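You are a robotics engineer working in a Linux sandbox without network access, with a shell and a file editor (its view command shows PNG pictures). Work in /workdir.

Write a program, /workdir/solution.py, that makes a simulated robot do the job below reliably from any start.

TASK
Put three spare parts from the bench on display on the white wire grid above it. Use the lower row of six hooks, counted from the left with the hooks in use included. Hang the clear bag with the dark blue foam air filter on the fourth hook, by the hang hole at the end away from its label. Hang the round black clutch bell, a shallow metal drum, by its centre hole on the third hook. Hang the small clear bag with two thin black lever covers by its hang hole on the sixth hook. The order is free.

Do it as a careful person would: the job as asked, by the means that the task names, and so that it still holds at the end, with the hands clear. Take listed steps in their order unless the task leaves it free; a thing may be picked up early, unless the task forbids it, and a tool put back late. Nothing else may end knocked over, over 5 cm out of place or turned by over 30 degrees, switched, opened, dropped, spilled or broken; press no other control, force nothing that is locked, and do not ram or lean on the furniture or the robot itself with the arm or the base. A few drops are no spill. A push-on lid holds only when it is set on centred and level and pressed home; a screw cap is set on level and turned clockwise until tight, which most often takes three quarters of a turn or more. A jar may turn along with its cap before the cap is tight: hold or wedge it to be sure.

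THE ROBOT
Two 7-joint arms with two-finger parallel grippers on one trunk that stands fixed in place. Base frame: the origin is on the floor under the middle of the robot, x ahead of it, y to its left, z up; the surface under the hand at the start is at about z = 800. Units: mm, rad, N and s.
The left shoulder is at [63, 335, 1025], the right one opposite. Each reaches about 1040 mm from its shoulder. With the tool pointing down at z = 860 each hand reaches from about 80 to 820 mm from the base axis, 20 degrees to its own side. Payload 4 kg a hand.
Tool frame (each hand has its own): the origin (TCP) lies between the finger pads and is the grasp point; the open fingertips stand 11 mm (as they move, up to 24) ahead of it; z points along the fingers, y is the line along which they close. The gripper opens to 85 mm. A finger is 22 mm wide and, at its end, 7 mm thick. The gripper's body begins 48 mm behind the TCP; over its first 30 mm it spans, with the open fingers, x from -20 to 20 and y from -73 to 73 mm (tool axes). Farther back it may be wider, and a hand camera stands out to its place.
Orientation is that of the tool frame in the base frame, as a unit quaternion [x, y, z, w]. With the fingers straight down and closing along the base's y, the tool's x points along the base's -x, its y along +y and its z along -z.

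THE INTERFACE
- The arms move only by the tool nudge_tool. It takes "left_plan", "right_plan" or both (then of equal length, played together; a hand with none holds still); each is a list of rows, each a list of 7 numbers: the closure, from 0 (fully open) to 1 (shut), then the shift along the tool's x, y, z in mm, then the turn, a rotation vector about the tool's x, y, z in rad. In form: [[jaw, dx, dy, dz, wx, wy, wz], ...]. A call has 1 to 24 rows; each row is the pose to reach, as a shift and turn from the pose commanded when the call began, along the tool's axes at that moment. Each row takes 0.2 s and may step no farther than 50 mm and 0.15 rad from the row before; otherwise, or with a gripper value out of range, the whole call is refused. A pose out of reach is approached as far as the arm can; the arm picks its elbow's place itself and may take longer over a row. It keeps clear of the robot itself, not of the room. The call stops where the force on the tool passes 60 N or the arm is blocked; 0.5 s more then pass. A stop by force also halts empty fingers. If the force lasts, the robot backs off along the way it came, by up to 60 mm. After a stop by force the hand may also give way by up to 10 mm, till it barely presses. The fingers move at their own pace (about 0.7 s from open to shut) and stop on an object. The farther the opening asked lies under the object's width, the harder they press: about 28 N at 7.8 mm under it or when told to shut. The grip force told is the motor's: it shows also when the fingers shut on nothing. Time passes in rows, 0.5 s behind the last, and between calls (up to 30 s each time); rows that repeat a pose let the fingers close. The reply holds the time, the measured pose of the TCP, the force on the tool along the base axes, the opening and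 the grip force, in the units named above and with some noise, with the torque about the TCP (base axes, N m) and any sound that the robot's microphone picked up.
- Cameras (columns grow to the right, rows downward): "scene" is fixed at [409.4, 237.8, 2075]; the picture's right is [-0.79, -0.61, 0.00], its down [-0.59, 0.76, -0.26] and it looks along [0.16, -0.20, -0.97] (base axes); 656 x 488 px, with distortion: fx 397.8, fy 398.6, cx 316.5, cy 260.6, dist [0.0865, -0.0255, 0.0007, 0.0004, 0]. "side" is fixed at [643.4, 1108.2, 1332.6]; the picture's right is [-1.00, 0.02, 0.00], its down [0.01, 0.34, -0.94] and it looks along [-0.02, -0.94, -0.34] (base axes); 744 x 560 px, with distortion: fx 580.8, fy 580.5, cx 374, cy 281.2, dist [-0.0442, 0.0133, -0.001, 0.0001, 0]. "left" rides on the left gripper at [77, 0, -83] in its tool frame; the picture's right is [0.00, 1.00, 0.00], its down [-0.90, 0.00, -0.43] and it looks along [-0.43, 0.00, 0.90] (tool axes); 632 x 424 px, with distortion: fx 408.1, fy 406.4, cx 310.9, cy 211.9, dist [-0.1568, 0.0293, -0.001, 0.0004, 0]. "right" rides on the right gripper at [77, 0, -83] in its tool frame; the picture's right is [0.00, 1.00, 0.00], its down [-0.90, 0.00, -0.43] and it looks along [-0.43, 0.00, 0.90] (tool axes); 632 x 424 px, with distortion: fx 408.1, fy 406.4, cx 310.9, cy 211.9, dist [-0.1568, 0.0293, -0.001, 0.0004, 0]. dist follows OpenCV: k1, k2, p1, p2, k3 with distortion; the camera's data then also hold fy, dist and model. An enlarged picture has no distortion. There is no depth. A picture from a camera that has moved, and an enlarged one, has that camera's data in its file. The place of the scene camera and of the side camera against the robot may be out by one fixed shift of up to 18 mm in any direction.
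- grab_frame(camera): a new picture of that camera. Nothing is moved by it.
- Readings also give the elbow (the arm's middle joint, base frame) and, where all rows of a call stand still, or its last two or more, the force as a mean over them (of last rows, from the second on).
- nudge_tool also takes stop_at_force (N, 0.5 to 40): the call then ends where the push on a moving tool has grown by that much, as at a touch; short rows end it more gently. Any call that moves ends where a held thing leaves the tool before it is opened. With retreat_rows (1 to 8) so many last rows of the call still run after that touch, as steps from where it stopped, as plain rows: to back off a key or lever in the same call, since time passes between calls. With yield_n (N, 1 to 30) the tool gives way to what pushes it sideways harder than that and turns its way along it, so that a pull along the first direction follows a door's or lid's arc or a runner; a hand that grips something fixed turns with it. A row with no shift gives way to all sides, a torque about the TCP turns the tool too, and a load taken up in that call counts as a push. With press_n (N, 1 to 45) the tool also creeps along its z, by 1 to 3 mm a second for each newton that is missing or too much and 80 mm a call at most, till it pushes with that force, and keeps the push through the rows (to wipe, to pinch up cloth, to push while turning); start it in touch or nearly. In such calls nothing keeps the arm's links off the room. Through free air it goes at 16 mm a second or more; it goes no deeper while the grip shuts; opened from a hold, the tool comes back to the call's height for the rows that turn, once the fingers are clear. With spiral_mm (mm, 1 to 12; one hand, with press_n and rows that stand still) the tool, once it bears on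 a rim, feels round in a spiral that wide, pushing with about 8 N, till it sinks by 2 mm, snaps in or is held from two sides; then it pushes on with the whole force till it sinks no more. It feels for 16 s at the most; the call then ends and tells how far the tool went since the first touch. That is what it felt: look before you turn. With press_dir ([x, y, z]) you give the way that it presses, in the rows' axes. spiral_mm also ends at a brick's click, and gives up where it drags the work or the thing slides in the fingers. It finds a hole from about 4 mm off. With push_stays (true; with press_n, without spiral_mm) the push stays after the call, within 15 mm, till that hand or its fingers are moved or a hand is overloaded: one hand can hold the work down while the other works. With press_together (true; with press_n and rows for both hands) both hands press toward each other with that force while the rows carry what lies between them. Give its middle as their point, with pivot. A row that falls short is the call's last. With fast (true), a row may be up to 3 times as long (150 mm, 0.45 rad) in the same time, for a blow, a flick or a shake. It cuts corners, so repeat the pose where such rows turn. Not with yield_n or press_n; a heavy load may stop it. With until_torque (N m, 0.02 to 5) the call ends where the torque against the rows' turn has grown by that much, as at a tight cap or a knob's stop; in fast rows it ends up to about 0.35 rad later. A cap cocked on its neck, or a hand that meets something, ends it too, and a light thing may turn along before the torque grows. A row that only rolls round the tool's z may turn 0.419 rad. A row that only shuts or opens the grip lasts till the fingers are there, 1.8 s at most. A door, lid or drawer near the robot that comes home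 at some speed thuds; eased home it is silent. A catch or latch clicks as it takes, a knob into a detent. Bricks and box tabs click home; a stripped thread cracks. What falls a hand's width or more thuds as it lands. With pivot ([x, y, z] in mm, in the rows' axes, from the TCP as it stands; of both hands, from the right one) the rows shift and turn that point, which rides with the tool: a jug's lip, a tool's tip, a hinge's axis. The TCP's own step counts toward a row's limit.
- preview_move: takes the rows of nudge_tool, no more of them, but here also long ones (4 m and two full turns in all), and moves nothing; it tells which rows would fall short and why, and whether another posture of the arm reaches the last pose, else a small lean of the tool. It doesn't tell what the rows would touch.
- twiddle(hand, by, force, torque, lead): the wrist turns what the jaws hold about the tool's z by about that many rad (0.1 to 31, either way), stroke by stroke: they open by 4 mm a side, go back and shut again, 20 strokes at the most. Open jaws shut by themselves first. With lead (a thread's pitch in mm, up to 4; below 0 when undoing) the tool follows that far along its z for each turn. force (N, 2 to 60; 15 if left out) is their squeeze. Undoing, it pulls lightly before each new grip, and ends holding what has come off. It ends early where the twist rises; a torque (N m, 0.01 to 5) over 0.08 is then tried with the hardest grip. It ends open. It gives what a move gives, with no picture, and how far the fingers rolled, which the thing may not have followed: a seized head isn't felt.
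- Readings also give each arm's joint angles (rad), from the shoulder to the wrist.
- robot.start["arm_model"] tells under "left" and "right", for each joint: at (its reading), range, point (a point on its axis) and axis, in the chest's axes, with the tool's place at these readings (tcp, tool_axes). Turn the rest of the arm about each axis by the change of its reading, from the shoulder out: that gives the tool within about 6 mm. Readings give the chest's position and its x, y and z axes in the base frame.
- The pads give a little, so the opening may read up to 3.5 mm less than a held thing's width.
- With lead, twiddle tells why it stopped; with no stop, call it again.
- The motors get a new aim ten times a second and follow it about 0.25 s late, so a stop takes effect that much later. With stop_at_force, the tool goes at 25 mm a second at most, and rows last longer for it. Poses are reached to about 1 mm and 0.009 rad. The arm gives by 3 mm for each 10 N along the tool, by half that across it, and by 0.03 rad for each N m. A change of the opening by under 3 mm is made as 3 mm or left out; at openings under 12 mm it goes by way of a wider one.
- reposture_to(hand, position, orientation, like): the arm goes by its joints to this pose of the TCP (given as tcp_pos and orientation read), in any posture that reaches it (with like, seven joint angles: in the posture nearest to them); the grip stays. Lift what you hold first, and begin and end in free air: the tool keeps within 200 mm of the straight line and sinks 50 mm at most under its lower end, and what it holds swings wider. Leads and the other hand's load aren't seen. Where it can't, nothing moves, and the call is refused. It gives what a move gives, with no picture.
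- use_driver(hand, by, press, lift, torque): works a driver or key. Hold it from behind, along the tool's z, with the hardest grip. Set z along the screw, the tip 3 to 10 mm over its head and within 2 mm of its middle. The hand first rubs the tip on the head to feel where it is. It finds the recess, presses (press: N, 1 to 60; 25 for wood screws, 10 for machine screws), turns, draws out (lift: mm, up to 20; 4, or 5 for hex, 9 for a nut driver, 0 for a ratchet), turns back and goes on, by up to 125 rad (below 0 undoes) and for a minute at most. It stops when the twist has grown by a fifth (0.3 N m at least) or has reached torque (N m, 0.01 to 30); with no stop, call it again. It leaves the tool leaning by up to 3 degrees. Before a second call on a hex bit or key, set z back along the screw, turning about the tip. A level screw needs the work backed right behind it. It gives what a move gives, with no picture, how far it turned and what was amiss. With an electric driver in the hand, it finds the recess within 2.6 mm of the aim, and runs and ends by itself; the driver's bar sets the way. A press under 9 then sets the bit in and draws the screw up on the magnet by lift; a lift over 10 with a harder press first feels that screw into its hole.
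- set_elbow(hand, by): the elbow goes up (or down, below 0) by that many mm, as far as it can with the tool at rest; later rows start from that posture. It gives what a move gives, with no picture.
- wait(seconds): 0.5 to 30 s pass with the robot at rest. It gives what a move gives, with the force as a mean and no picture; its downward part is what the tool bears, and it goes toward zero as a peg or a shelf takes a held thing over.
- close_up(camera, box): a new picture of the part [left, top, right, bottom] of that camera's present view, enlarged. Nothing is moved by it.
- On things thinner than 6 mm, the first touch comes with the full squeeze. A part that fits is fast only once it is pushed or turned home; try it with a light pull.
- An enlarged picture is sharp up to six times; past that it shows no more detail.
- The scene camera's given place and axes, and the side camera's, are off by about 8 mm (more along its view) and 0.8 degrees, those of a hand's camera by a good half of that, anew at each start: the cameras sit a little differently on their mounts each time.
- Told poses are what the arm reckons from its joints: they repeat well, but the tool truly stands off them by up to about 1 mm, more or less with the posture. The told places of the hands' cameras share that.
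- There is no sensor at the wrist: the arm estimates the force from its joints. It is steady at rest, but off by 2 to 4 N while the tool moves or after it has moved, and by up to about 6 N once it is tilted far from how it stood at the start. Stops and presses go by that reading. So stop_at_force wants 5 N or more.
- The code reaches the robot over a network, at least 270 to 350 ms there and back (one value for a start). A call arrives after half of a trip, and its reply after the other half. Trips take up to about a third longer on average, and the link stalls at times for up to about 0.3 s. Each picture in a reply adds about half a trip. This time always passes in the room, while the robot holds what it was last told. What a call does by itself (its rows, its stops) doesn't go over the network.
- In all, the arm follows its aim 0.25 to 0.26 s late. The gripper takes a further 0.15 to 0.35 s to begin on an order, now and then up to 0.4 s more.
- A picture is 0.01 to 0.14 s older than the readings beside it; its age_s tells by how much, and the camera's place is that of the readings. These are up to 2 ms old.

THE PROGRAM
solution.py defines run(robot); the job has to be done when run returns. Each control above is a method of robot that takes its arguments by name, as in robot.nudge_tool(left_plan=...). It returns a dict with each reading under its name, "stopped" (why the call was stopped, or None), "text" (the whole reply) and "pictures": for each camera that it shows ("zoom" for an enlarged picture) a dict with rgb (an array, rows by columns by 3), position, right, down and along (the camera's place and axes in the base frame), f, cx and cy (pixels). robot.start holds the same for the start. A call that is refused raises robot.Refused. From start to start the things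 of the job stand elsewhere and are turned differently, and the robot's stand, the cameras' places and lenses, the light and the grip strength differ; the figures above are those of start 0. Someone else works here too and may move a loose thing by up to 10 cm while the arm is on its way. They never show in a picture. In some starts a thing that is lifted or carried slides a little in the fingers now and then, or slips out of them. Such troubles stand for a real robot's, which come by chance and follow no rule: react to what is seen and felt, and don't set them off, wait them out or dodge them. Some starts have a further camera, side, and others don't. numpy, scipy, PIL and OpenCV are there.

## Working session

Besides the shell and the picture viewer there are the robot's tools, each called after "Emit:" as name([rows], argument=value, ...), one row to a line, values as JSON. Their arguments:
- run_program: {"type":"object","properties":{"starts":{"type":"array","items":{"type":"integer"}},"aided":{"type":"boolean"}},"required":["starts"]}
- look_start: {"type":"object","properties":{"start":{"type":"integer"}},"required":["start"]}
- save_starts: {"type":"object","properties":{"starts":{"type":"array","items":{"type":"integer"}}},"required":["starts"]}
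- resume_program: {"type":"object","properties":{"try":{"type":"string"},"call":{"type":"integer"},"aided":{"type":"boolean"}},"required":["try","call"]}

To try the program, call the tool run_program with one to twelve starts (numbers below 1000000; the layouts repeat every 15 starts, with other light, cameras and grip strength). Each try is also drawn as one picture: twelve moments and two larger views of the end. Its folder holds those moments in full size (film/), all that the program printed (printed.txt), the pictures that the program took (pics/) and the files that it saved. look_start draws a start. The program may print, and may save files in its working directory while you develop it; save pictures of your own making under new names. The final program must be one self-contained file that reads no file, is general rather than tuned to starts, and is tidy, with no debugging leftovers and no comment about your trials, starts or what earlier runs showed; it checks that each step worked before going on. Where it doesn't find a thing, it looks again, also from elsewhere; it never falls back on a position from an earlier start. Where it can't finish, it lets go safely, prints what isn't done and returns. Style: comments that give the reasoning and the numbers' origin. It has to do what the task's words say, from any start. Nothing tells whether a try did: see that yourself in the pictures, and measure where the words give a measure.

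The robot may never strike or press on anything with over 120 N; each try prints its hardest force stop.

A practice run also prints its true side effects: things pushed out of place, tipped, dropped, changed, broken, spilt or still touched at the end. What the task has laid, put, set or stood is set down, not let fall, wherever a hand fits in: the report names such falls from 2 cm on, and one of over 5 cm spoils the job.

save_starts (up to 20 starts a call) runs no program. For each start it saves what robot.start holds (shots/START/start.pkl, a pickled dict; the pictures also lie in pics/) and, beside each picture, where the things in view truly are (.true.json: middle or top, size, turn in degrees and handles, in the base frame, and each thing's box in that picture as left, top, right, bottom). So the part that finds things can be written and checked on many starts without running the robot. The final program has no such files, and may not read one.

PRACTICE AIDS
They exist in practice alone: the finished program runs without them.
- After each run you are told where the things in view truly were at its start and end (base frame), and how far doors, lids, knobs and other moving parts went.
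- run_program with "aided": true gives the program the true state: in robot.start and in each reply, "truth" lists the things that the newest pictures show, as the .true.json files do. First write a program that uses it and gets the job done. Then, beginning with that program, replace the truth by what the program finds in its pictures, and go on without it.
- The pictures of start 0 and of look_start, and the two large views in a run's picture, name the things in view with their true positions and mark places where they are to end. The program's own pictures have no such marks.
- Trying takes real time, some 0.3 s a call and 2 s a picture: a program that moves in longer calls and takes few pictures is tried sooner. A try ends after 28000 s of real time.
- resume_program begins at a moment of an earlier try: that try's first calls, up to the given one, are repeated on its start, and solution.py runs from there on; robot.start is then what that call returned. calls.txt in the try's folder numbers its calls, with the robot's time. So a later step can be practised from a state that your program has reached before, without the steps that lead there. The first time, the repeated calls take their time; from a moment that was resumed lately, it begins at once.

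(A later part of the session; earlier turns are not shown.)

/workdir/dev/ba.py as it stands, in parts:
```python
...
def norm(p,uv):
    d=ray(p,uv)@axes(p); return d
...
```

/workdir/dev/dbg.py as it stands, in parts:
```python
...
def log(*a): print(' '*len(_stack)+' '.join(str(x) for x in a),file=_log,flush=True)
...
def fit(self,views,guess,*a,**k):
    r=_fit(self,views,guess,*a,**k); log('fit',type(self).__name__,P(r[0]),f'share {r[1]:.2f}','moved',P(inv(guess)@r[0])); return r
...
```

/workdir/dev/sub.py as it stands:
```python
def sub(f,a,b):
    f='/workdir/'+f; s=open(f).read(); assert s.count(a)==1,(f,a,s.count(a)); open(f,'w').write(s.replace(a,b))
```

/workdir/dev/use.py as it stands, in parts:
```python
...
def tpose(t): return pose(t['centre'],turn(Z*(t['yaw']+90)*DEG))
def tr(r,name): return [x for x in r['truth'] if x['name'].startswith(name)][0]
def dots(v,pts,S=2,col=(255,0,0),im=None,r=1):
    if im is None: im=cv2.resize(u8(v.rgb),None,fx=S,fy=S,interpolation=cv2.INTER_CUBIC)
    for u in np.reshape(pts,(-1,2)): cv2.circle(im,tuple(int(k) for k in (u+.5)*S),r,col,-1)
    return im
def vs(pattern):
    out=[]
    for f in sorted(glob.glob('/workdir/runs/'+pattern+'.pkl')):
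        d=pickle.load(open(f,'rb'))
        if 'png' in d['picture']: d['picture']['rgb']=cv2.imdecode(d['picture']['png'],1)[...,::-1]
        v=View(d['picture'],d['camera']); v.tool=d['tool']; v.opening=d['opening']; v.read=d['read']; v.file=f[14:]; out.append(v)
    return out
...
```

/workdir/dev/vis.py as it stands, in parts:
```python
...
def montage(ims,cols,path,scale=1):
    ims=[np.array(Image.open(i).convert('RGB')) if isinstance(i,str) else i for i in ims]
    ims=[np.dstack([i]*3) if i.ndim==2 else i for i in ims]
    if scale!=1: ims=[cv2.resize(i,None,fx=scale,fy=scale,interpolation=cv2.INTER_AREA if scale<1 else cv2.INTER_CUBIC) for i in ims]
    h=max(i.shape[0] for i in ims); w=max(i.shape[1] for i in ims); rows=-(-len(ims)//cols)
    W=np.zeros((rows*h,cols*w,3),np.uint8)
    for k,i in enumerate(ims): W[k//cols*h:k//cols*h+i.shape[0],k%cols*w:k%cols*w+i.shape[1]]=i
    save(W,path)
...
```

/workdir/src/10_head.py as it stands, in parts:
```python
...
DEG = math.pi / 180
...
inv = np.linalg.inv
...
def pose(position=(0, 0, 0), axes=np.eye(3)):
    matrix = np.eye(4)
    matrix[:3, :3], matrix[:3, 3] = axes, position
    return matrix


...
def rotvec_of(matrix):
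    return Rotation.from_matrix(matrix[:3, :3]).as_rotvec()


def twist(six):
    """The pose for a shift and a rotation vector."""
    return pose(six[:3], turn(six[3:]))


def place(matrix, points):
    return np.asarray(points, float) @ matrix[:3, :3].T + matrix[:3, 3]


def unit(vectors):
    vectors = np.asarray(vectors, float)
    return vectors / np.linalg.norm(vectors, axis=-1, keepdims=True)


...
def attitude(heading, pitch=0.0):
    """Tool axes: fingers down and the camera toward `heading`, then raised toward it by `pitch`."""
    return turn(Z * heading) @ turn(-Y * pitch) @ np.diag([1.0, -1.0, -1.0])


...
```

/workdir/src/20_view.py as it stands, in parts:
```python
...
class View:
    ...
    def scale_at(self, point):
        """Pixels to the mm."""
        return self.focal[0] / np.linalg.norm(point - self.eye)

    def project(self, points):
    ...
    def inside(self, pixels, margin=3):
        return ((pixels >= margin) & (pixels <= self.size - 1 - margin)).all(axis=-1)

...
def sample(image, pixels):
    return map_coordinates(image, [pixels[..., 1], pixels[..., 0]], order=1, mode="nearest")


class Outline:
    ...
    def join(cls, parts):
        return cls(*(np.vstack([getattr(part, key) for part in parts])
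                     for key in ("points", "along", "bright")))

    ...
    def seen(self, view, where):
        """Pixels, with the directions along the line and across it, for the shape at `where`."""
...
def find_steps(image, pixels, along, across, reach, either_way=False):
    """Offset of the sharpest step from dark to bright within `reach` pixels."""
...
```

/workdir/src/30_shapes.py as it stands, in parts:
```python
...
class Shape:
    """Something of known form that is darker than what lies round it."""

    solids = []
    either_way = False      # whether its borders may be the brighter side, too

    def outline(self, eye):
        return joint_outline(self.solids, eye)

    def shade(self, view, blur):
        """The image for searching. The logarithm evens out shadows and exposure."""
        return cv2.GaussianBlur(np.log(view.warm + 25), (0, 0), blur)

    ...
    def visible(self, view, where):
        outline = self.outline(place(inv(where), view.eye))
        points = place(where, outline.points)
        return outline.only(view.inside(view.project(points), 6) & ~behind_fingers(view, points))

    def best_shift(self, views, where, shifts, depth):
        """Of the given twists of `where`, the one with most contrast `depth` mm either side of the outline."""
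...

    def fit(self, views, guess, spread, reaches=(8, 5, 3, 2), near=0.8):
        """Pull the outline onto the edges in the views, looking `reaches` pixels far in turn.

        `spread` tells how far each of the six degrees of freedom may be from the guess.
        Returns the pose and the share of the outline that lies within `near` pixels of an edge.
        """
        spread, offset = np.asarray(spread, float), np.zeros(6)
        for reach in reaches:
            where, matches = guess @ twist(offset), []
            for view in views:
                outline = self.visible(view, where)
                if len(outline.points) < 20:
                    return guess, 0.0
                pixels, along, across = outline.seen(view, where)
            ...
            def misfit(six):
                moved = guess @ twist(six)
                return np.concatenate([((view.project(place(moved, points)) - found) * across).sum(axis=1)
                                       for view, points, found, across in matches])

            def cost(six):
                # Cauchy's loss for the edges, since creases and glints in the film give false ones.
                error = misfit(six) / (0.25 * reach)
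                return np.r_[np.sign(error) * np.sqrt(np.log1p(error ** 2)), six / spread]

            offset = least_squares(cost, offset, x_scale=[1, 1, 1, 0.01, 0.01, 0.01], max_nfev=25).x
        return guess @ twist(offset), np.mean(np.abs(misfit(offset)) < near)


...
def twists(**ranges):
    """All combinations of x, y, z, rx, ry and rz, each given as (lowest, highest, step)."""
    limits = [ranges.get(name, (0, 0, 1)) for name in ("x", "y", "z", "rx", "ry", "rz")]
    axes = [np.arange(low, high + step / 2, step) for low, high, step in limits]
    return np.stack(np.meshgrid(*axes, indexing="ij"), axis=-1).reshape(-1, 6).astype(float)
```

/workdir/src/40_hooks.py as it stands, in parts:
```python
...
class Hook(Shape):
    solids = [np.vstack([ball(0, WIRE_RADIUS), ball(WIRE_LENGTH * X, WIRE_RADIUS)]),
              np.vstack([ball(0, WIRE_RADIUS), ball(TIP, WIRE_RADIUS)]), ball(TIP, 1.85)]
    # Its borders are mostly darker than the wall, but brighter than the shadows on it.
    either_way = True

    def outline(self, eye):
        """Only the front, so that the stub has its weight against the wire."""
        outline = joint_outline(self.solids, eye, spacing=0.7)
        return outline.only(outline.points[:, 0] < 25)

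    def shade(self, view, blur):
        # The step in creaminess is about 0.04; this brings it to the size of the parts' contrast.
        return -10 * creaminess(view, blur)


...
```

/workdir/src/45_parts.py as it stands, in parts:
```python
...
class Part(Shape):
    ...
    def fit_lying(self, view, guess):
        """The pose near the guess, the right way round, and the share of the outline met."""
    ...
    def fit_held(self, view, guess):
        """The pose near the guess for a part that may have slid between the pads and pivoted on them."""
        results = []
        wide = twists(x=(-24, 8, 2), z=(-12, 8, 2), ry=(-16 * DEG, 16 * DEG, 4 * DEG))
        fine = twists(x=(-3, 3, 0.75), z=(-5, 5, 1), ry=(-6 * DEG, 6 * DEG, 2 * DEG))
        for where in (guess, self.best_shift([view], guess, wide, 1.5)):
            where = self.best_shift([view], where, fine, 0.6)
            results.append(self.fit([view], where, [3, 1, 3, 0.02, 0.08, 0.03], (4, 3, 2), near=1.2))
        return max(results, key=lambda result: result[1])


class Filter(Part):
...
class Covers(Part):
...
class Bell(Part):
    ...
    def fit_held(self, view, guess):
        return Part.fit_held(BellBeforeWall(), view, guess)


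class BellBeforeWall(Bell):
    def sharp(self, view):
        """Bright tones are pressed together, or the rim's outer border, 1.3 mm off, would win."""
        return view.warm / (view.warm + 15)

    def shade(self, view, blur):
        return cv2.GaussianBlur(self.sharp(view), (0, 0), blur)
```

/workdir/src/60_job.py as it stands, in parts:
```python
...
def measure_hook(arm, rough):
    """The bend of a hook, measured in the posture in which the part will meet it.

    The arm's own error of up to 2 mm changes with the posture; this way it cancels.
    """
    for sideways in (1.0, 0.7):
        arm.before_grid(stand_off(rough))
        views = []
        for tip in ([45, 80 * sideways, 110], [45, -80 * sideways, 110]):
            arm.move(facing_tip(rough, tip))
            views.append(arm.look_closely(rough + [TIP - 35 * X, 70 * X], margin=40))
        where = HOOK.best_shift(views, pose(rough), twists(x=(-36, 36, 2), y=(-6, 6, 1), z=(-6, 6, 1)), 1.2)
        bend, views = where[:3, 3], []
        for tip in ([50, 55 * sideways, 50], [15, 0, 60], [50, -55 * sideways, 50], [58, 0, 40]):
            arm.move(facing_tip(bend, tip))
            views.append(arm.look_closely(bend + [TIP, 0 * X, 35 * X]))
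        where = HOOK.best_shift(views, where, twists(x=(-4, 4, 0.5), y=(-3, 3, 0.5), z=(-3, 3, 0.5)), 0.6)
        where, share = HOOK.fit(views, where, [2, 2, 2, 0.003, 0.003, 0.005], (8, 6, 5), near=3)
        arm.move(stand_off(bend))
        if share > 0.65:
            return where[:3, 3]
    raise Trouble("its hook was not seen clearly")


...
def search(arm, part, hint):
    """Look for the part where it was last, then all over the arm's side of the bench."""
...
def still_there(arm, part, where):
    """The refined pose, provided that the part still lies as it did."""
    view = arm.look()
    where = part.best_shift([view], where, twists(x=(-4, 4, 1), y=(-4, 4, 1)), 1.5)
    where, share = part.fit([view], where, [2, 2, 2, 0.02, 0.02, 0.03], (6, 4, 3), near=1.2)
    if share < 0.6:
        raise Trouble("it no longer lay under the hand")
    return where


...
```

```bash
cd /workdir && cat > dev/shares.py <<'E'
import re,sys,glob,numpy as np,collections
D=collections.defaultdict(list)
for pat in sys.argv[1:]:
  for d in sorted(glob.glob(f'/workdir/runs/{pat}')):
    name=None;fits=[];n=0
    def flush(ok):
        if name and fits: D[name[1],name[2],ok].append((max(fits),d.split('/')[-1]+'/'+name[0][4:8]))
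    for l in open(d+'/log.txt'):
        m=re.search(r'pic v\d+_([A-Z][a-z]+)_(\w+)',l)
        if m:
            if name and name[2]=='spot' and fits: flush('wide')
            name=m; fits=[]
        m=re.search(r'fit (\w+) .*share (\S+)',l)
        if m: fits.append(float(m[2]))
        if name and re.search(r'= '+name[2],l): flush('no' if re.search('= \w+ (None|False)',l) else 'ok'); name=None
        if name and re.search(r'EXC '+name[2],l): flush('no'); name=None
for k in sorted(D):
    v=sorted(D[k]); s=[x[0] for x in v]
    print(k,len(s),np.percentile(s,[0,10,50,100]).round(2),v[0][1] if k[2]!='no' else v[-1][1])
E
python3 dev/shares.py '012_*' '013_*' 2>/dev/null
```

```text
('Bell', 'hangs', 'ok') 15 [0.79 0.81 0.85 0.91] 013_start8/v042
('Bell', 'measure_hook', 'ok') 15 [0.68 0.8  0.91 0.98] 013_start11/v032
('Bell', 'see_in_hand', 'ok') 46 [1. 1. 1. 1.] 012_start0/v058
('Bell', 'spot', 'ok') 40 [0.61 0.71 1.   1.  ] 013_start10/v039
('Bell', 'spot', 'wide') 40 [0.74 0.88 1.   1.  ] 012_start6/v033
('Bell', 'still_there', 'no') 3 [0.33 0.34 0.4  0.53] 013_start12/v039
('Bell', 'still_there', 'ok') 35 [0.6  0.82 0.95 1.  ] 013_start12/v045
('Covers', 'hangs', 'ok') 15 [1. 1. 1. 1.] 012_start0/v078
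('Covers', 'measure_hook', 'ok') 15 [0.73 0.78 0.9  0.98] 013_start8/v048
('Covers', 'see_in_hand', 'ok') 45 [0.85 0.87 0.89 0.94] 012_start0/v075
('Covers', 'spot', 'no') 11 [0.3  0.32 0.5  0.55] 013_start8/v050
('Covers', 'spot', 'ok') 39 [0.62 0.66 0.75 0.87] 013_start7/v063
('Covers', 'spot', 'wide') 42 [0.56 0.69 0.85 0.96] 012_start1/v054
('Covers', 'still_there', 'ok') 38 [0.79 0.81 0.86 0.93] 013_start2/v062
('Filter', 'hangs', 'ok') 15 [1. 1. 1. 1.] 012_start0/v038
('Filter', 'measure_hook', 'ok') 15 [0.68 0.71 0.93 0.99] 013_start9/v016
('Filter', 'see_in_hand', 'ok') 46 [0.91 0.93 0.95 1.  ] 013_start4/v024
('Filter', 'spot', 'ok') 44 [0.78 0.87 0.9  0.94] 013_start10/v023
('Filter', 'spot', 'wide') 44 [0.81 0.87 0.91 0.96] 013_start10/v022
('Filter', 'still_there', 'no') 5 [0.45 0.45 0.47 0.6 ] 013_start7/v021
('Filter', 'still_there', 'ok') 34 [0.9  0.92 0.94 0.98] 013_start12/v022
```

```bash
cd /workdir && cat > /tmp/a.py <<'E'
exec(open('/workdir/dev/use.py').read())
import collections
rng=np.random.default_rng(0)
def metrics(p,v,w):
    o=p.visible(v,w)
    if len(o.points)<20: return [0,0,0]
    px,al,ac=o.seen(v,w); sc=v.scale_at(w[:3,3])
    near=max(1.0,0.6*sc)
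    st=find_steps(p.sharp(v),px,al,ac,round(3*near),p.either_way)
    d=max(2,1.5*sc); sh=p.shade(v,max(0.7,0.3*d))
    c=sample(sh,px+d*ac)-sample(sh,px-d*ac)
    return [np.mean(abs(st)<near),np.mean(c>0.1),np.mean((abs(st)<near)&(c>0.1))]
R=collections.defaultdict(list)
for p,key in((Filter(),'air'),(Covers(),'lever'),(Bell(),'clutch')):
  for kind in('still_there','spot'):
    for v in vs(f'01[23]*/v*_{type(p).__name__}_{kind}'):
        try: t=tr(v.read,key)
        except IndexError: continue
        g=tpose(t) if key!='clutch' else pose(t['centre'])
        if not v.inside(v.project(g[:3,3]),40): continue
        k=kind+('' if 'dist' in v.picture else 'Z')
        for shift in(0,rng.uniform(12,25),rng.uniform(25,90)):
            a=rng.uniform(0,6.28) if rng.random()<.5 else rng.choice([0,3.14])
            w=g@pose([shift*np.cos(a),shift*np.sin(a),0])
            if kind=='still_there':
                w=p.best_shift([v],w,twists(x=(-4,4,1),y=(-4,4,1)),1.5); w,s=p.fit([v],w,[2,2,2,0.02,0.02,0.03],(6,4,3),near=1.2)
            else: w,s=p.fit_lying(v,w)
            err=np.linalg.norm((w[:3,3]-g[:3,3])[:2])
            if shift and err<6: continue
            R[key,k,'false' if shift else 'true'].append([s]+metrics(p,v,w)+[err])
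for k in sorted(R):
    a=np.array(R[k]); print(k,len(a),*(np.percentile(a[:,:4],q,axis=0) for q in((0,10,50) if k[2]=='true' else (100,90,50))))
E
time python3 /tmp/a.py
```

```text
('air', 'spot', 'false') 81 [0.82 0.75 0.89 0.74] [0.68 0.7  0.71 0.59] [0.49 0.51 0.42 0.3 ]
('air', 'spot', 'true') 44 [0.79 0.81 0.96 0.81] [0.87 0.85 0.96 0.85] [0.9  0.91 0.98 0.91]
('air', 'spotZ', 'false') 83 [0.75 0.74 0.83 0.71] [0.66 0.67 0.66 0.55] [0.52 0.53 0.47 0.36]
('air', 'spotZ', 'true') 44 [0.77 0.74 0.95 0.72] [0.86 0.86 0.95 0.84] [0.89 0.89 0.96 0.88]
('air', 'still_there', 'false') 64 [0.97 0.97 1.   0.97] [0.76 0.77 0.75 0.68] [0.58 0.57 0.57 0.47]
('air', 'still_there', 'true') 32 [0.43 0.37 0.06 0.05] [0.91 0.88 0.93 0.85] [0.94 0.92 0.96 0.89]
('clutch', 'spot', 'false') 65 [0.77 0.77 0.9  0.76] [0.53 0.5  0.74 0.4 ] [0.37 0.34 0.18 0.07]
('clutch', 'spot', 'true') 35 [0.53 0.57 0.53 0.43] [0.88 0.87 0.83 0.83] [1. 1. 1. 1.]
('clutch', 'spotZ', 'false') 69 [0.63 0.72 0.93 0.53] [0.49 0.52 0.57 0.39] [0.37 0.36 0.21 0.08]
('clutch', 'spotZ', 'true') 35 [0.79 0.78 0.68 0.67] [0.93 0.95 0.91 0.91] [1. 1. 1. 1.]
('clutch', 'still_there', 'false') 76 [0.59 0.55 0.72 0.33] [0.48 0.45 0.58 0.23] [0.4  0.33 0.25 0.09]
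('clutch', 'still_there', 'true') 38 [0.6  0.61 0.87 0.61] [0.8  0.76 1.   0.76] [0.95 0.9  1.   0.9 ]
('lever', 'spot', 'false') 85 [0.73 0.75 0.8  0.71] [0.66 0.69 0.73 0.6 ] [0.47 0.48 0.44 0.3 ]
('lever', 'spot', 'true') 46 [0.35 0.31 0.4  0.18] [0.58 0.57 0.62 0.44] [0.82 0.83 0.91 0.8 ]
('lever', 'spotZ', 'false') 80 [0.62 0.77 0.79 0.7 ] [0.57 0.73 0.74 0.61] [0.44 0.52 0.46 0.33]
('lever', 'spotZ', 'true') 42 [0.52 0.6  0.67 0.52] [0.63 0.73 0.84 0.7 ] [0.74 0.89 0.93 0.85]
('lever', 'still_there', 'false') 76 [0.78 0.82 0.89 0.78] [0.7  0.74 0.76 0.64] [0.49 0.5  0.55 0.38]
('lever', 'still_there', 'true') 38 [0.79 0.84 0.85 0.76] [0.81 0.87 0.88 0.81] [0.87 0.9  0.95 0.88]
real	1m57.121s
user	1m51.377s
sys	0m1.734s
```

```bash
cd /workdir && cat > /tmp/a.py <<'E'
exec(open('/workdir/dev/use.py').read())
import collections
rng=np.random.default_rng(0)
def metrics(p,v,w):
    o=p.visible(v,w)
    if len(o.points)<20: return [0,0,0]
    px,al,ac=o.seen(v,w); sc=v.scale_at(w[:3,3])
    near=max(1.2,0.8*sc)
    st=find_steps(p.sharp(v),px,al,ac,round(3*near),p.either_way)
    d=max(2,1.5*sc); sh=p.shade(v,max(0.7,0.3*d))
    c=sample(sh,px+d*ac)-sample(sh,px-d*ac)
    cl=np.rint(np.arctan2(o.bright[:,1],o.bright[:,0])/(np.pi/2))%4
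    f=lambda g:min(np.mean(g[cl==k]) for k in range(4) if (cl==k).sum()>=5)
    g=(abs(st)<near)&(c>0.1)
    return [np.mean(g),f(c>0.1),f(g)]
R=collections.defaultdict(list)
for p,key in((Filter(),'air'),(Covers(),'lever'),(Bell(),'clutch')):
  for kind in('still_there','spot','see_in_hand'):
    for v in vs(f'01[23]*/v*_{type(p).__name__}_{kind}'):
        try: t=tr(v.read,key)
        except IndexError: continue
        g=tpose(t) if key!='clutch' else pose(t['centre'])
        if kind=='see_in_hand': g=pose(t['centre'],v.tool[:3,:3]@attitude(0))
        if not v.inside(v.project(g[:3,3]),40) and kind!='see_in_hand': continue
        k=kind+('' if 'dist' in v.picture else 'Z')
        for shift in(0,rng.uniform(12,25),rng.uniform(25,90)):
            a=rng.uniform(0,6.28) if rng.random()<.5 and kind!='see_in_hand' else rng.choice([0,3.14])
            w=g@pose([shift*np.cos(a),shift*np.sin(a),0])
            if kind=='still_there':
                w=p.best_shift([v],w,twists(x=(-4,4,1),y=(-4,4,1)),1.5); w,s=p.fit([v],w,[2,2,2,0.02,0.02,0.03],(6,4,3),near=1.2)
            elif kind=='spot': w,s=p.fit_lying(v,w)
            else: w,s=p.fit_held(v,w)
            err=np.linalg.norm((w[:3,3]-g[:3,3])[:2 if kind!='see_in_hand' else 3])
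            if shift and err<6: continue
            q=BellBeforeWall() if key=='clutch' and kind=='see_in_hand' else p
            R[key,k,'false' if shift else 'true'].append(([s]+metrics(q,v,w),v.file,err,shift))
pickle.dump(dict(R),open('/tmp/R.pkl','wb'))
for k in sorted(R):
    a=np.array([r[0] for r in R[k]]); print(k,len(a),*(np.percentile(a[:,:4],q,axis=0) for q in((0,10,50) if k[2]=='true' else (100,90,50))))
    for r in sorted(R[k],key=lambda r:r[0][3]*(1 if k[2]=='true' else -1))[:3]:
        if (r[0][3]<.5)==(k[2]=='true'): print('     ',np.array(r[0]),r[1][:15],r[1].split('/')[1][:4],round(r[2],1),round(r[3]))
E
time python3 /tmp/a.py
```

```text
('air', 'see_in_hand', 'false') 71 [0.78 0.63 0.63 0.51] [0.75 0.54 0.52 0.34] [0.66 0.43 0.34 0.17]
      [0.7  0.52 0.53 0.51] 013_start8/v025 v025 46.0 50
('air', 'see_in_hand', 'true') 47 [0.74 0.56 0.1  0.  ] [0.79 0.6  0.19 0.03] [0.94 0.87 0.82 0.76]
      [0.79 0.6  0.42 0.  ] 012_start0/v036 v036 2.5 0
      [0.78 0.6  0.83 0.  ] 013_start14/v02 v029 3.8 0
      [0.81 0.61 0.5  0.  ] 013_start14/v03 v030 3.8 0
('air', 'spot', 'false') 81 [0.82 0.75 0.67 0.29] [0.68 0.6  0.31 0.21] [0.49 0.31 0.03 0.02]
('air', 'spot', 'true') 44 [0.79 0.77 0.84 0.25] [0.87 0.82 0.86 0.55] [0.9  0.9  0.93 0.65]
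      [0.83 0.8  1.   0.25] 013_start10/v01 v017 0.5 0
      [0.83 0.78 0.97 0.42] 012_start6/v017 v017 1.0 0
      [0.79 0.78 0.95 0.45] 013_start10/v02 v022 0.3 0
('air', 'spotZ', 'false') 83 [0.75 0.73 0.47 0.28] [0.66 0.58 0.3  0.15] [0.52 0.37 0.1  0.05]
('air', 'spotZ', 'true') 44 [0.77 0.74 0.8  0.28] [0.86 0.82 0.83 0.52] [0.89 0.88 0.88 0.61]
      [0.77 0.74 0.85 0.28] 013_start10/v02 v023 0.5 0
      [0.85 0.85 0.8  0.38] 012_start1/v018 v018 3.5 0
      [0.86 0.85 0.85 0.45] 013_start7/v023 v023 1.7 0
('air', 'still_there', 'false') 64 [0.97 0.97 1.   0.94] [0.76 0.69 0.47 0.41] [0.58 0.49 0.18 0.08]
      [0.97 0.97 1.   0.94] 013_start10/v02 v021 9.0 15
      [0.72 0.72 0.74 0.69] 013_start10/v02 v027 22.2 22
      [0.73 0.68 0.68 0.64] 013_start5/v022 v022 21.7 19
('air', 'still_there', 'true') 32 [0.43 0.06 0.   0.  ] [0.91 0.85 0.85 0.59] [0.94 0.88 0.93 0.7 ]
      [0.43 0.06 0.   0.  ] 013_start14/v02 v021 5.6 0
('clutch', 'see_in_hand', 'false') 56 [0.75 0.75 1.   0.38] [0.69 0.37 0.27 0.15] [0.52 0.03 0.   0.  ]
('clutch', 'see_in_hand', 'true') 46 [0.74 0.6  0.   0.  ] [0.8  0.7  0.77 0.05] [0.94 0.82 1.   0.46]
      [0.86 0.6  0.   0.  ] 012_start1/v044 v044 4.1 0
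      [0.74 0.6  0.55 0.  ] 012_start1/v045 v045 2.1 0
      [0.88 0.69 0.17 0.  ] 013_start5/v044 v044 3.5 0
('clutch', 'spot', 'false') 64 [0.76 0.75 0.77 0.5 ] [0.47 0.41 0.32 0.13] [0.37 0.11 0.   0.  ]
      [0.76 0.69 0.69 0.5 ] 013_start2/v033 v033 17.7 19
('clutch', 'spot', 'true') 35 [0.53 0.44 0.1  0.07] [0.88 0.83 0.42 0.39] [1. 1. 1. 1.]
      [0.81 0.75 0.1  0.07] 013_start5/v033 v033 2.5 0
      [0.53 0.44 0.23 0.17] 013_start9/v033 v033 3.2 0
      [0.85 0.81 0.26 0.26] 013_start13/v03 v034 3.0 0
('clutch', 'spotZ', 'false') 66 [0.53 0.48 0.35 0.13] [0.43 0.15 0.14 0.04] [0.37 0.08 0.   0.  ]
('clutch', 'spotZ', 'true') 35 [0.79 0.68 0.1  0.1 ] [0.93 0.91 0.65 0.65] [1. 1. 1. 1.]
      [0.86 0.74 0.1  0.1 ] 013_start5/v034 v034 1.1 0
      [0.85 0.81 0.26 0.26] 013_start13/v03 v035 0.3 0
      [0.79 0.68 0.34 0.34] 012_start6/v034 v034 0.3 0
('clutch', 'still_there', 'false') 75 [0.58 0.31 0.47 0.31] [0.5  0.22 0.15 0.08] [0.41 0.1  0.   0.  ]
('clutch', 'still_there', 'true') 38 [0.6  0.61 0.77 0.3 ] [0.8  0.76 1.   0.57] [0.95 0.92 1.   0.77]
      [0.78 0.74 1.   0.3 ] 012_start6/v038 v038 1.2 0
      [0.69 0.61 1.   0.43] 013_start12/v03 v039 0.7 0
      [1.   0.8  1.   0.44] 013_start9/v039 v039 1.4 0
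('lever', 'see_in_hand', 'false') 63 [0.83 0.82 0.74 0.36] [0.75 0.72 0.41 0.22] [0.58 0.49 0.2  0.05]
('lever', 'see_in_hand', 'true') 49 [0.68 0.66 0.   0.  ] [0.86 0.87 0.86 0.32] [0.89 0.93 0.91 0.88]
      [0.73 0.67 0.   0.  ] 013_start3/v058 v058 1.6 0
      [0.68 0.66 0.   0.  ] 013_start3/v072 v072 3.6 0
      [0.93 0.87 0.95 0.1 ] 013_start14/v06 v062 2.6 0
('lever', 'spot', 'false') 81 [0.75 0.71 0.79 0.33] [0.65 0.58 0.37 0.24] [0.5  0.32 0.07 0.04]
('lever', 'spot', 'true') 46 [0.35 0.19 0.   0.  ] [0.58 0.42 0.43 0.18] [0.82 0.81 0.84 0.65]
      [0.53 0.37 0.   0.  ] 013_start12/v05 v056 1.7 0
      [0.35 0.19 0.   0.  ] 013_start14/v05 v054 2.8 0
      [0.39 0.23 0.   0.  ] 013_start3/v050 v050 4.5 0
('lever', 'spotZ', 'false') 81 [0.68 0.72 0.57 0.48] [0.59 0.61 0.33 0.19] [0.44 0.39 0.1  0.05]
('lever', 'spotZ', 'true') 42 [0.52 0.56 0.47 0.25] [0.63 0.74 0.7  0.42] [0.74 0.84 0.86 0.66]
      [0.59 0.74 0.87 0.25] 013_start8/v052 v052 4.0 0
      [0.57 0.56 0.5  0.36] 012_start1/v055 v055 2.6 0
      [0.63 0.62 0.78 0.37] 013_start7/v063 v063 0.9 0
('lever', 'still_there', 'false') 76 [0.83 0.76 0.5  0.49] [0.72 0.67 0.27 0.14] [0.47 0.35 0.06 0.  ]
('lever', 'still_there', 'true') 38 [0.79 0.77 0.74 0.61] [0.81 0.8  0.78 0.65] [0.87 0.87 0.91 0.78]
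real	2m31.841s
user	2m27.249s
sys	0m1.617s
```

```bash
cd /workdir && cat > /tmp/b.py <<'E'
exec(open('/workdir/dev/use.py').read())
import re
rng=np.random.default_rng(0); H=Hook()
def met(vs_,w):
    out=[]
    for v in vs_:
        o=H.visible(v,w); px,al,ac=o.seen(v,w); sc=v.scale_at(w[:3,3])
        near=max(1.2,0.4*sc)
        st=find_steps(H.sharp(v),px,al,ac,round(3*near),True)
        d=max(2,1.2*sc); sh=H.shade(v,max(0.7,0.4*d))
        c=sample(sh,px+d*ac)-sample(sh,px-d*ac)
        out.append([np.mean(abs(st)<near),np.mean(c>0.1),np.mean((abs(st)<near)&(c>0.1))])
    return np.mean(out,0)
T=[];F=[]
for d in sorted(glob.glob('runs/01[23]_*')):
    log=open(d+'/log.txt').read()
    bends=[np.array(x.split(),float) for x in re.findall(r'= measure_hook \[(.*?)\]',log)]
    for b,n in zip(bends,('Filter','Bell','Covers')):
        V=vs(f'{d[5:]}/v*_{n}_measure_hook')[2:6]
        w,s=H.fit(V,pose(b),[2,2,2,.003,.003,.005],(6,5),near=3); T.append(np.r_[s,met(V,w)])
        a=H.fit(V[::2],pose(b),[2,2,2,.003,.003,.005],(6,5),near=3)[0][:3,3]-H.fit(V[1::2],pose(b),[2,2,2,.003,.003,.005],(6,5),near=3)[0][:3,3]
        sh=unit(rng.normal(size=3))*rng.uniform(4,12)
        w2,s=H.fit(V,pose(b+sh),[2,2,2,.003,.003,.005],(8,6,5),near=3); F.append(np.r_[s,met(V,w2),w2[:3,3]-b])
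        if T[-1][3]<0.5 or abs(a).max()>0.6: print(d,n,T[-1],'pairs differ',a)
T=np.array(T);F=np.array(F);print(np.percentile(T,[0,10,50],axis=0));print(F[np.argsort(-F[:,3])[:6]])
E
time python3 /tmp/b.py
```

```text
runs/012_start0 Filter [0.72 0.91 0.97 0.88] pairs differ [-0.63 -0.32  0.23]
runs/012_start0 Bell [0.91 0.91 0.99 0.91] pairs differ [-0.97 -0.16  1.04]
runs/012_start1 Filter [0.74 0.86 0.92 0.8 ] pairs differ [-1.23 -0.4   0.92]
runs/012_start1 Bell [0.96 0.95 0.97 0.93] pairs differ [-1.15 -0.06  1.05]
runs/012_start6 Filter [0.82 0.83 0.95 0.79] pairs differ [-0.86  0.19  0.76]
runs/012_start6 Covers [0.9  0.91 0.87 0.79] pairs differ [-0.68  0.09  0.27]
runs/013_start10 Filter [0.97 0.98 0.93 0.92] pairs differ [-0.69 -0.06  0.14]
runs/013_start11 Filter [0.98 0.98 0.94 0.92] pairs differ [-0.92 -0.09  0.69]
runs/013_start12 Bell [0.76 0.73 0.97 0.73] pairs differ [-1.74 -0.09  0.91]
runs/013_start12 Covers [0.79 0.76 0.78 0.57] pairs differ [-0.69 -0.29  0.68]
runs/013_start13 Filter [0.97 0.95 0.98 0.93] pairs differ [-0.86 -0.2   0.57]
runs/013_start13 Covers [0.94 0.95 0.77 0.73] pairs differ [-0.91 -0.19  0.77]
runs/013_start14 Filter [0.93 0.95 0.91 0.87] pairs differ [ 0.91 -0.04 -0.88]
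runs/013_start2 Filter [0.95 0.97 0.98 0.96] pairs differ [-1.68  0.1   1.24]
runs/013_start2 Bell [0.93 0.95 1.   0.95] pairs differ [-1.3   0.01  0.88]
runs/013_start2 Covers [0.97 0.96 0.78 0.76] pairs differ [-0.63 -0.14  0.35]
runs/013_start3 Filter [0.98 0.98 0.95 0.93] pairs differ [-0.71  0.03  0.4 ]
runs/013_start3 Covers [0.94 0.9  0.87 0.79] pairs differ [-1.86  0.01  1.41]
runs/013_start4 Filter [0.72 0.89 0.94 0.85] pairs differ [-3.37 -0.48  2.41]
runs/013_start5 Filter [0.88 0.95 0.97 0.93] pairs differ [-0.99  0.11  0.82]
runs/013_start5 Bell [0.92 0.92 1.   0.92] pairs differ [-2.62 -0.06  1.81]
runs/013_start7 Filter [0.96 0.95 0.94 0.89] pairs differ [-1.23  0.02  1.12]
runs/013_start7 Bell [0.9  0.9  0.99 0.89] pairs differ [-0.87 -0.03  0.96]
runs/013_start7 Covers [0.9  0.95 0.86 0.82] pairs differ [-1.03  0.07  0.98]
runs/013_start8 Filter [0.73 0.91 0.9  0.84] pairs differ [-1.51 -0.34  1.39]
runs/013_start8 Bell [0.97 0.95 0.96 0.92] pairs differ [-1.62 -0.16  0.99]
runs/013_start8 Covers [0.74 0.73 0.78 0.54] pairs differ [-1.27 -0.1   1.16]
runs/013_start9 Bell [0.86 0.93 0.94 0.87] pairs differ [-0.99 -0.13  0.7 ]
runs/013_start9 Covers [0.87 0.9  0.71 0.63] pairs differ [-0.91 -0.23  1.14]
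[[0.68 0.7  0.7  0.53]
 [0.73 0.8  0.77 0.64]
 [0.91 0.92 0.94 0.87]]
[[ 0.77  0.68  0.57  0.49 -5.49  0.04  0.06]
 [ 0.76  0.7   0.57  0.45 -6.45 -0.02  6.06]
 [ 0.71  0.61  0.56  0.45  6.67  0.06 -6.45]
 [ 0.73  0.5   0.65  0.44  3.04  0.06 -4.72]
 [ 0.67  0.59  0.64  0.38  7.04  0.05 -0.  ]
 [ 0.6   0.54  0.42  0.3   2.56 -0.2   2.43]]
real	0m20.730s
user	0m20.079s
sys	0m0.222s
```

```bash
cd /workdir && python3 - <<'E'
exec(open('dev/sub.py').read())
f='src/30_shapes.py'
sub(f,'''reaches=(8, 5, 3, 2), near=0.8):''','''reaches=(8, 5, 3, 2)):''')
sub(f,'''        Returns the pose and the share of the outline that lies within `near` pixels of an edge.
''','''        Returns the pose and how well it matches.
''')
sub(f,'''        return guess @ twist(offset), np.mean(np.abs(misfit(offset)) < near)
''','''        where = guess @ twist(offset)
        return where, np.mean([self.match(view, where) for view in views])

    def match(self, view, where):
        """The share of the outline that lies on an edge with the darker side inward.

        Ends count as much as sides, since the long sides still fit where a bag has moved lengthwise.
        """
        outline = self.visible(view, where)
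        if len(outline.points) < 20:
            return 0.0
        pixels, along, across = outline.seen(view, where)
        near = max(1.2, self.tolerance * view.scale_at(where[:3, 3]))
        steps = find_steps(self.sharp(view), pixels, along, across, round(3 * near), self.either_way)
        shade, aside = self.shade(view, 0.6 * near), 2 * near * across
        met = (np.abs(steps) < near) & (sample(shade, pixels + aside) - sample(shade, pixels - aside) > 0.1)
        sides = np.rint(np.arctan2(outline.bright[:, 1], outline.bright[:, 0]) / (90 * DEG)) % 4
        return np.mean([met[sides == k].mean() for k in range(4) if (sides == k).sum() >= 5])
''')
sub(f,'''    either_way = False ''','''    tolerance = 0.8         # how far its true outline may lie from the model's
    either_way = False ''')
sub('src/40_hooks.py','''    either_way = True
''','''    either_way, tolerance = True, 0.5
''')
sub('src/45_parts.py',', (4, 3, 2), near=1.2))',', (4, 3, 2)))')
sub('src/60_job.py',', (8, 6, 5), near=3)',', (8, 6, 5))')
sub('src/60_job.py',', (6, 4, 3), near=1.2)',', (6, 4, 3))')
E
cat > dev/evalshare.py <<'E'
exec(open('/workdir/dev/use.py').read())
import collections,re
rng=np.random.default_rng(0)
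R=collections.defaultdict(list); runs=sys.argv[1]
for p,key in((Filter(),'air'),(Covers(),'lever'),(Bell(),'clutch')):
  for kind in('still_there','spot','see_in_hand'):
    for v in vs(f'{runs}/v*_{type(p).__name__}_{kind}'):
        try: t=tr(v.read,key)
        except IndexError: continue
        g=tpose(t) if key!='clutch' else pose(t['centre'])
        if kind=='see_in_hand':
            if abs(v.opening-p.width)>4: continue
            g=v.tool@pose(place(inv(v.tool),t['centre'])*[1,0,1],attitude(0))
        elif not v.inside(v.project(g[:3,3]),40): continue
        k=kind+('' if 'dist' in v.picture else 'Z')
        for shift in(0,rng.uniform(12,90)):
            a=rng.uniform(0,6.28) if rng.random()<.5 and kind!='see_in_hand' else rng.choice([0,3.14])
            w=g@pose([shift*np.cos(a),shift*np.sin(a),0])
            if kind=='still_there':
                w=p.best_shift([v],w,twists(x=(-4,4,1),y=(-4,4,1)),1.5); w,s=p.fit([v],w,[2,2,2,0.02,0.02,0.03],(6,4,3))
            elif kind=='spot': w,s=p.fit_lying(v,w)
            else: w,s=p.fit_held(v,w)
            err=np.linalg.norm((w[:3,3]-g[:3,3])[:2 if kind!='see_in_hand' else 3])
            if shift and err<6: continue
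            R[key,k,'false' if shift else 'true'].append((s,v.file,err,shift))
H=Hook()
for d in sorted(glob.glob('/workdir/runs/'+runs)):
    bends=[np.array(x.split(),float) for x in re.findall(r'= measure_hook \[(.*?)\]',open(d+'/log.txt').read())]
    for b,n in zip(bends,('Filter','Bell','Covers')):
        V=vs(f'{d[14:]}/v*_{n}_measure_hook')[2:6]
        for sh in (0,rng.uniform(4,12)):
            w,s=H.fit(V,pose(b+sh*unit(rng.normal(size=3))),[2,2,2,.003,.003,.005],(8,6,5)); err=np.linalg.norm(w[:3,3]-b)
            if sh and err<2: continue
            R['hook','','false' if sh else 'true'].append((s,V[0].file,err,sh))
for k in sorted(R):
    r=sorted(R[k],reverse=k[2]=='false')
    print(k,len(r),'median %.2f'%r[len(r)//2][0],' '.join(f"{x[0]:.2f}({x[1].split('_start')[1][:7]} e{x[2]:.0f})" for x in r[:3]))
E
time python3 dev/evalshare.py '01[23]*'
```

```text
('air', 'see_in_hand', 'false') 41 median 0.49 0.72(10/v029 e16) 0.68(1/v030_ e21) 0.67(13/v024 e19)
('air', 'see_in_hand', 'true') 46 median 0.90 0.82(3/v023_ e0) 0.83(9/v023_ e2) 0.83(3/v024_ e0)
('air', 'spot', 'false') 42 median 0.20 0.58(1/v017_ e12) 0.51(11/v019 e13) 0.50(9/v019_ e58)
('air', 'spot', 'true') 44 median 0.88 0.72(9/v017_ e3) 0.74(6/v017_ e1) 0.74(10/v022 e0)
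('air', 'spotZ', 'false') 44 median 0.29 0.43(8/v020_ e79) 0.43(3/v020_ e25) 0.42(12/v020 e31)
('air', 'spotZ', 'true') 44 median 0.87 0.67(10/v023 e1) 0.70(6/v018_ e1) 0.76(1/v023_ e3)
('air', 'still_there', 'false') 32 median 0.34 0.65(9/v021_ e45) 0.64(6/v022_ e37) 0.63(6/v021_ e46)
('air', 'still_there', 'true') 32 median 0.87 0.06(14/v021 e6) 0.82(7/v026_ e1) 0.82(13/v022 e1)
('clutch', 'see_in_hand', 'false') 37 median 0.02 0.53(0/v059_ e8) 0.49(4/v041_ e8) 0.31(10/v046 e10)
('clutch', 'see_in_hand', 'true') 46 median 0.77 0.58(13/v041 e0) 0.59(6/v041_ e1) 0.65(3/v039_ e1)
('clutch', 'spot', 'false') 34 median 0.08 0.46(12/v042 e8) 0.38(9/v034_ e16) 0.26(7/v047_ e15)
('clutch', 'spot', 'true') 35 median 1.00 0.44(9/v033_ e3) 0.67(6/v033_ e3) 0.74(5/v033_ e3)
('clutch', 'spotZ', 'false') 35 median 0.07 0.39(9/v035_ e16) 0.21(2/v040_ e23) 0.13(2/v034_ e6)
('clutch', 'spotZ', 'true') 35 median 1.00 0.67(6/v034_ e0) 0.73(5/v034_ e1) 0.81(13/v035 e0)
('clutch', 'still_there', 'false') 38 median 0.07 0.25(10/v042 e11) 0.23(8/v037_ e9) 0.20(5/v043_ e12)
('clutch', 'still_there', 'true') 38 median 0.95 0.69(6/v038_ e1) 0.74(12/v039 e1) 0.79(9/v039_ e1)
('hook', '', 'false') 45 median 0.05 0.43(4/v029_ e4) 0.27(7/v057_ e7) 0.16(2/v029_ e6)
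('hook', '', 'true') 45 median 0.87 0.57(4/v046_ e0) 0.64(10/v050 e0) 0.65(14/v050 e0)
('lever', 'see_in_hand', 'false') 35 median 0.33 0.57(4/v057_ e21) 0.54(9/v059_ e22) 0.53(5/v062_ e30)
('lever', 'see_in_hand', 'true') 45 median 0.96 0.79(1/v064_ e1) 0.79(14/v061 e1) 0.80(9/v057_ e1)
('lever', 'spot', 'false') 44 median 0.21 0.51(3/v054_ e6) 0.46(0/v069_ e9) 0.43(8/v049_ e59)
('lever', 'spot', 'true') 46 median 0.84 0.26(3/v050_ e5) 0.35(14/v054 e5) 0.38(5/v054_ e11)
('lever', 'spotZ', 'false') 40 median 0.21 0.64(8/v052_ e7) 0.57(2/v060_ e23) 0.52(6/v052_ e45)
('lever', 'spotZ', 'true') 42 median 0.87 0.60(8/v052_ e4) 0.63(1/v055_ e3) 0.73(6/v050_ e1)
('lever', 'still_there', 'false') 38 median 0.23 0.59(12/v062 e24) 0.59(0/v074_ e26) 0.52(10/v059 e24)
('lever', 'still_there', 'true') 38 median 0.92 0.80(7/v066_ e0) 0.80(3/v056_ e1) 0.81(2/v061_ e0)
real	2m14.522s
user	2m9.453s
sys	0m1.615s
```

```bash
cd /workdir && git status 2>/dev/null | head -1; python3 - <<'E'
exec(open('/workdir/dev/use.py').read())
ims=[]
for pat,p,key in(('013_start3/v050*',Covers(),'lever'),('013_start14/v054*',Covers(),'lever'),('013_start5/v054*',Covers(),'lever'),('013_start8/v052*',Covers(),'lever'),('012_start1/v055*',Covers(),'lever'),('013_start9/v033*',Bell(),'clutch')):
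    v=vs(pat)[0]; t=tr(v.read,key); g=tpose(t) if key!='clutch' else pose(t['centre'])
    w,s=p.fit_lying(v,g); o=p.visible(v,w)
    print(v.file,round(s,2),w[:3,3]-g[:3,3],rotvec_of(inv(g)@w)/DEG)
    ims.append(dots(v,v.project(place(w,o.points)),S=1,r=0))
montage(ims,3,'/tmp/m.png',0.8)
E
```

```text
013_start3/v050_Covers_spot.pkl 0.26 [ 4.42  0.96 -2.98] [ -6.03  -5.79 174.4 ]
013_start14/v054_Covers_spot.pkl 0.35 [ 1.97 -4.49  2.94] [-1.72  0.22  2.45]
013_start5/v054_Covers_spot.pkl 0.38 [10.2  -3.21 10.63] [ 5.48 -2.05 -0.44]
013_start8/v052_Covers_spot.pkl 0.6 [ 0.26 -4.01  1.03] [ 0.59 -0.71  0.7 ]
012_start1/v055_Covers_spot.pkl 0.63 [ 0.82 -2.44  0.52] [-0.41 -0.52 -0.56]
013_start9/v033_Bell_spot.pkl 0.44 [-0.59 -3.18  0.31] [ 0.19  3.66 -3.15]
```

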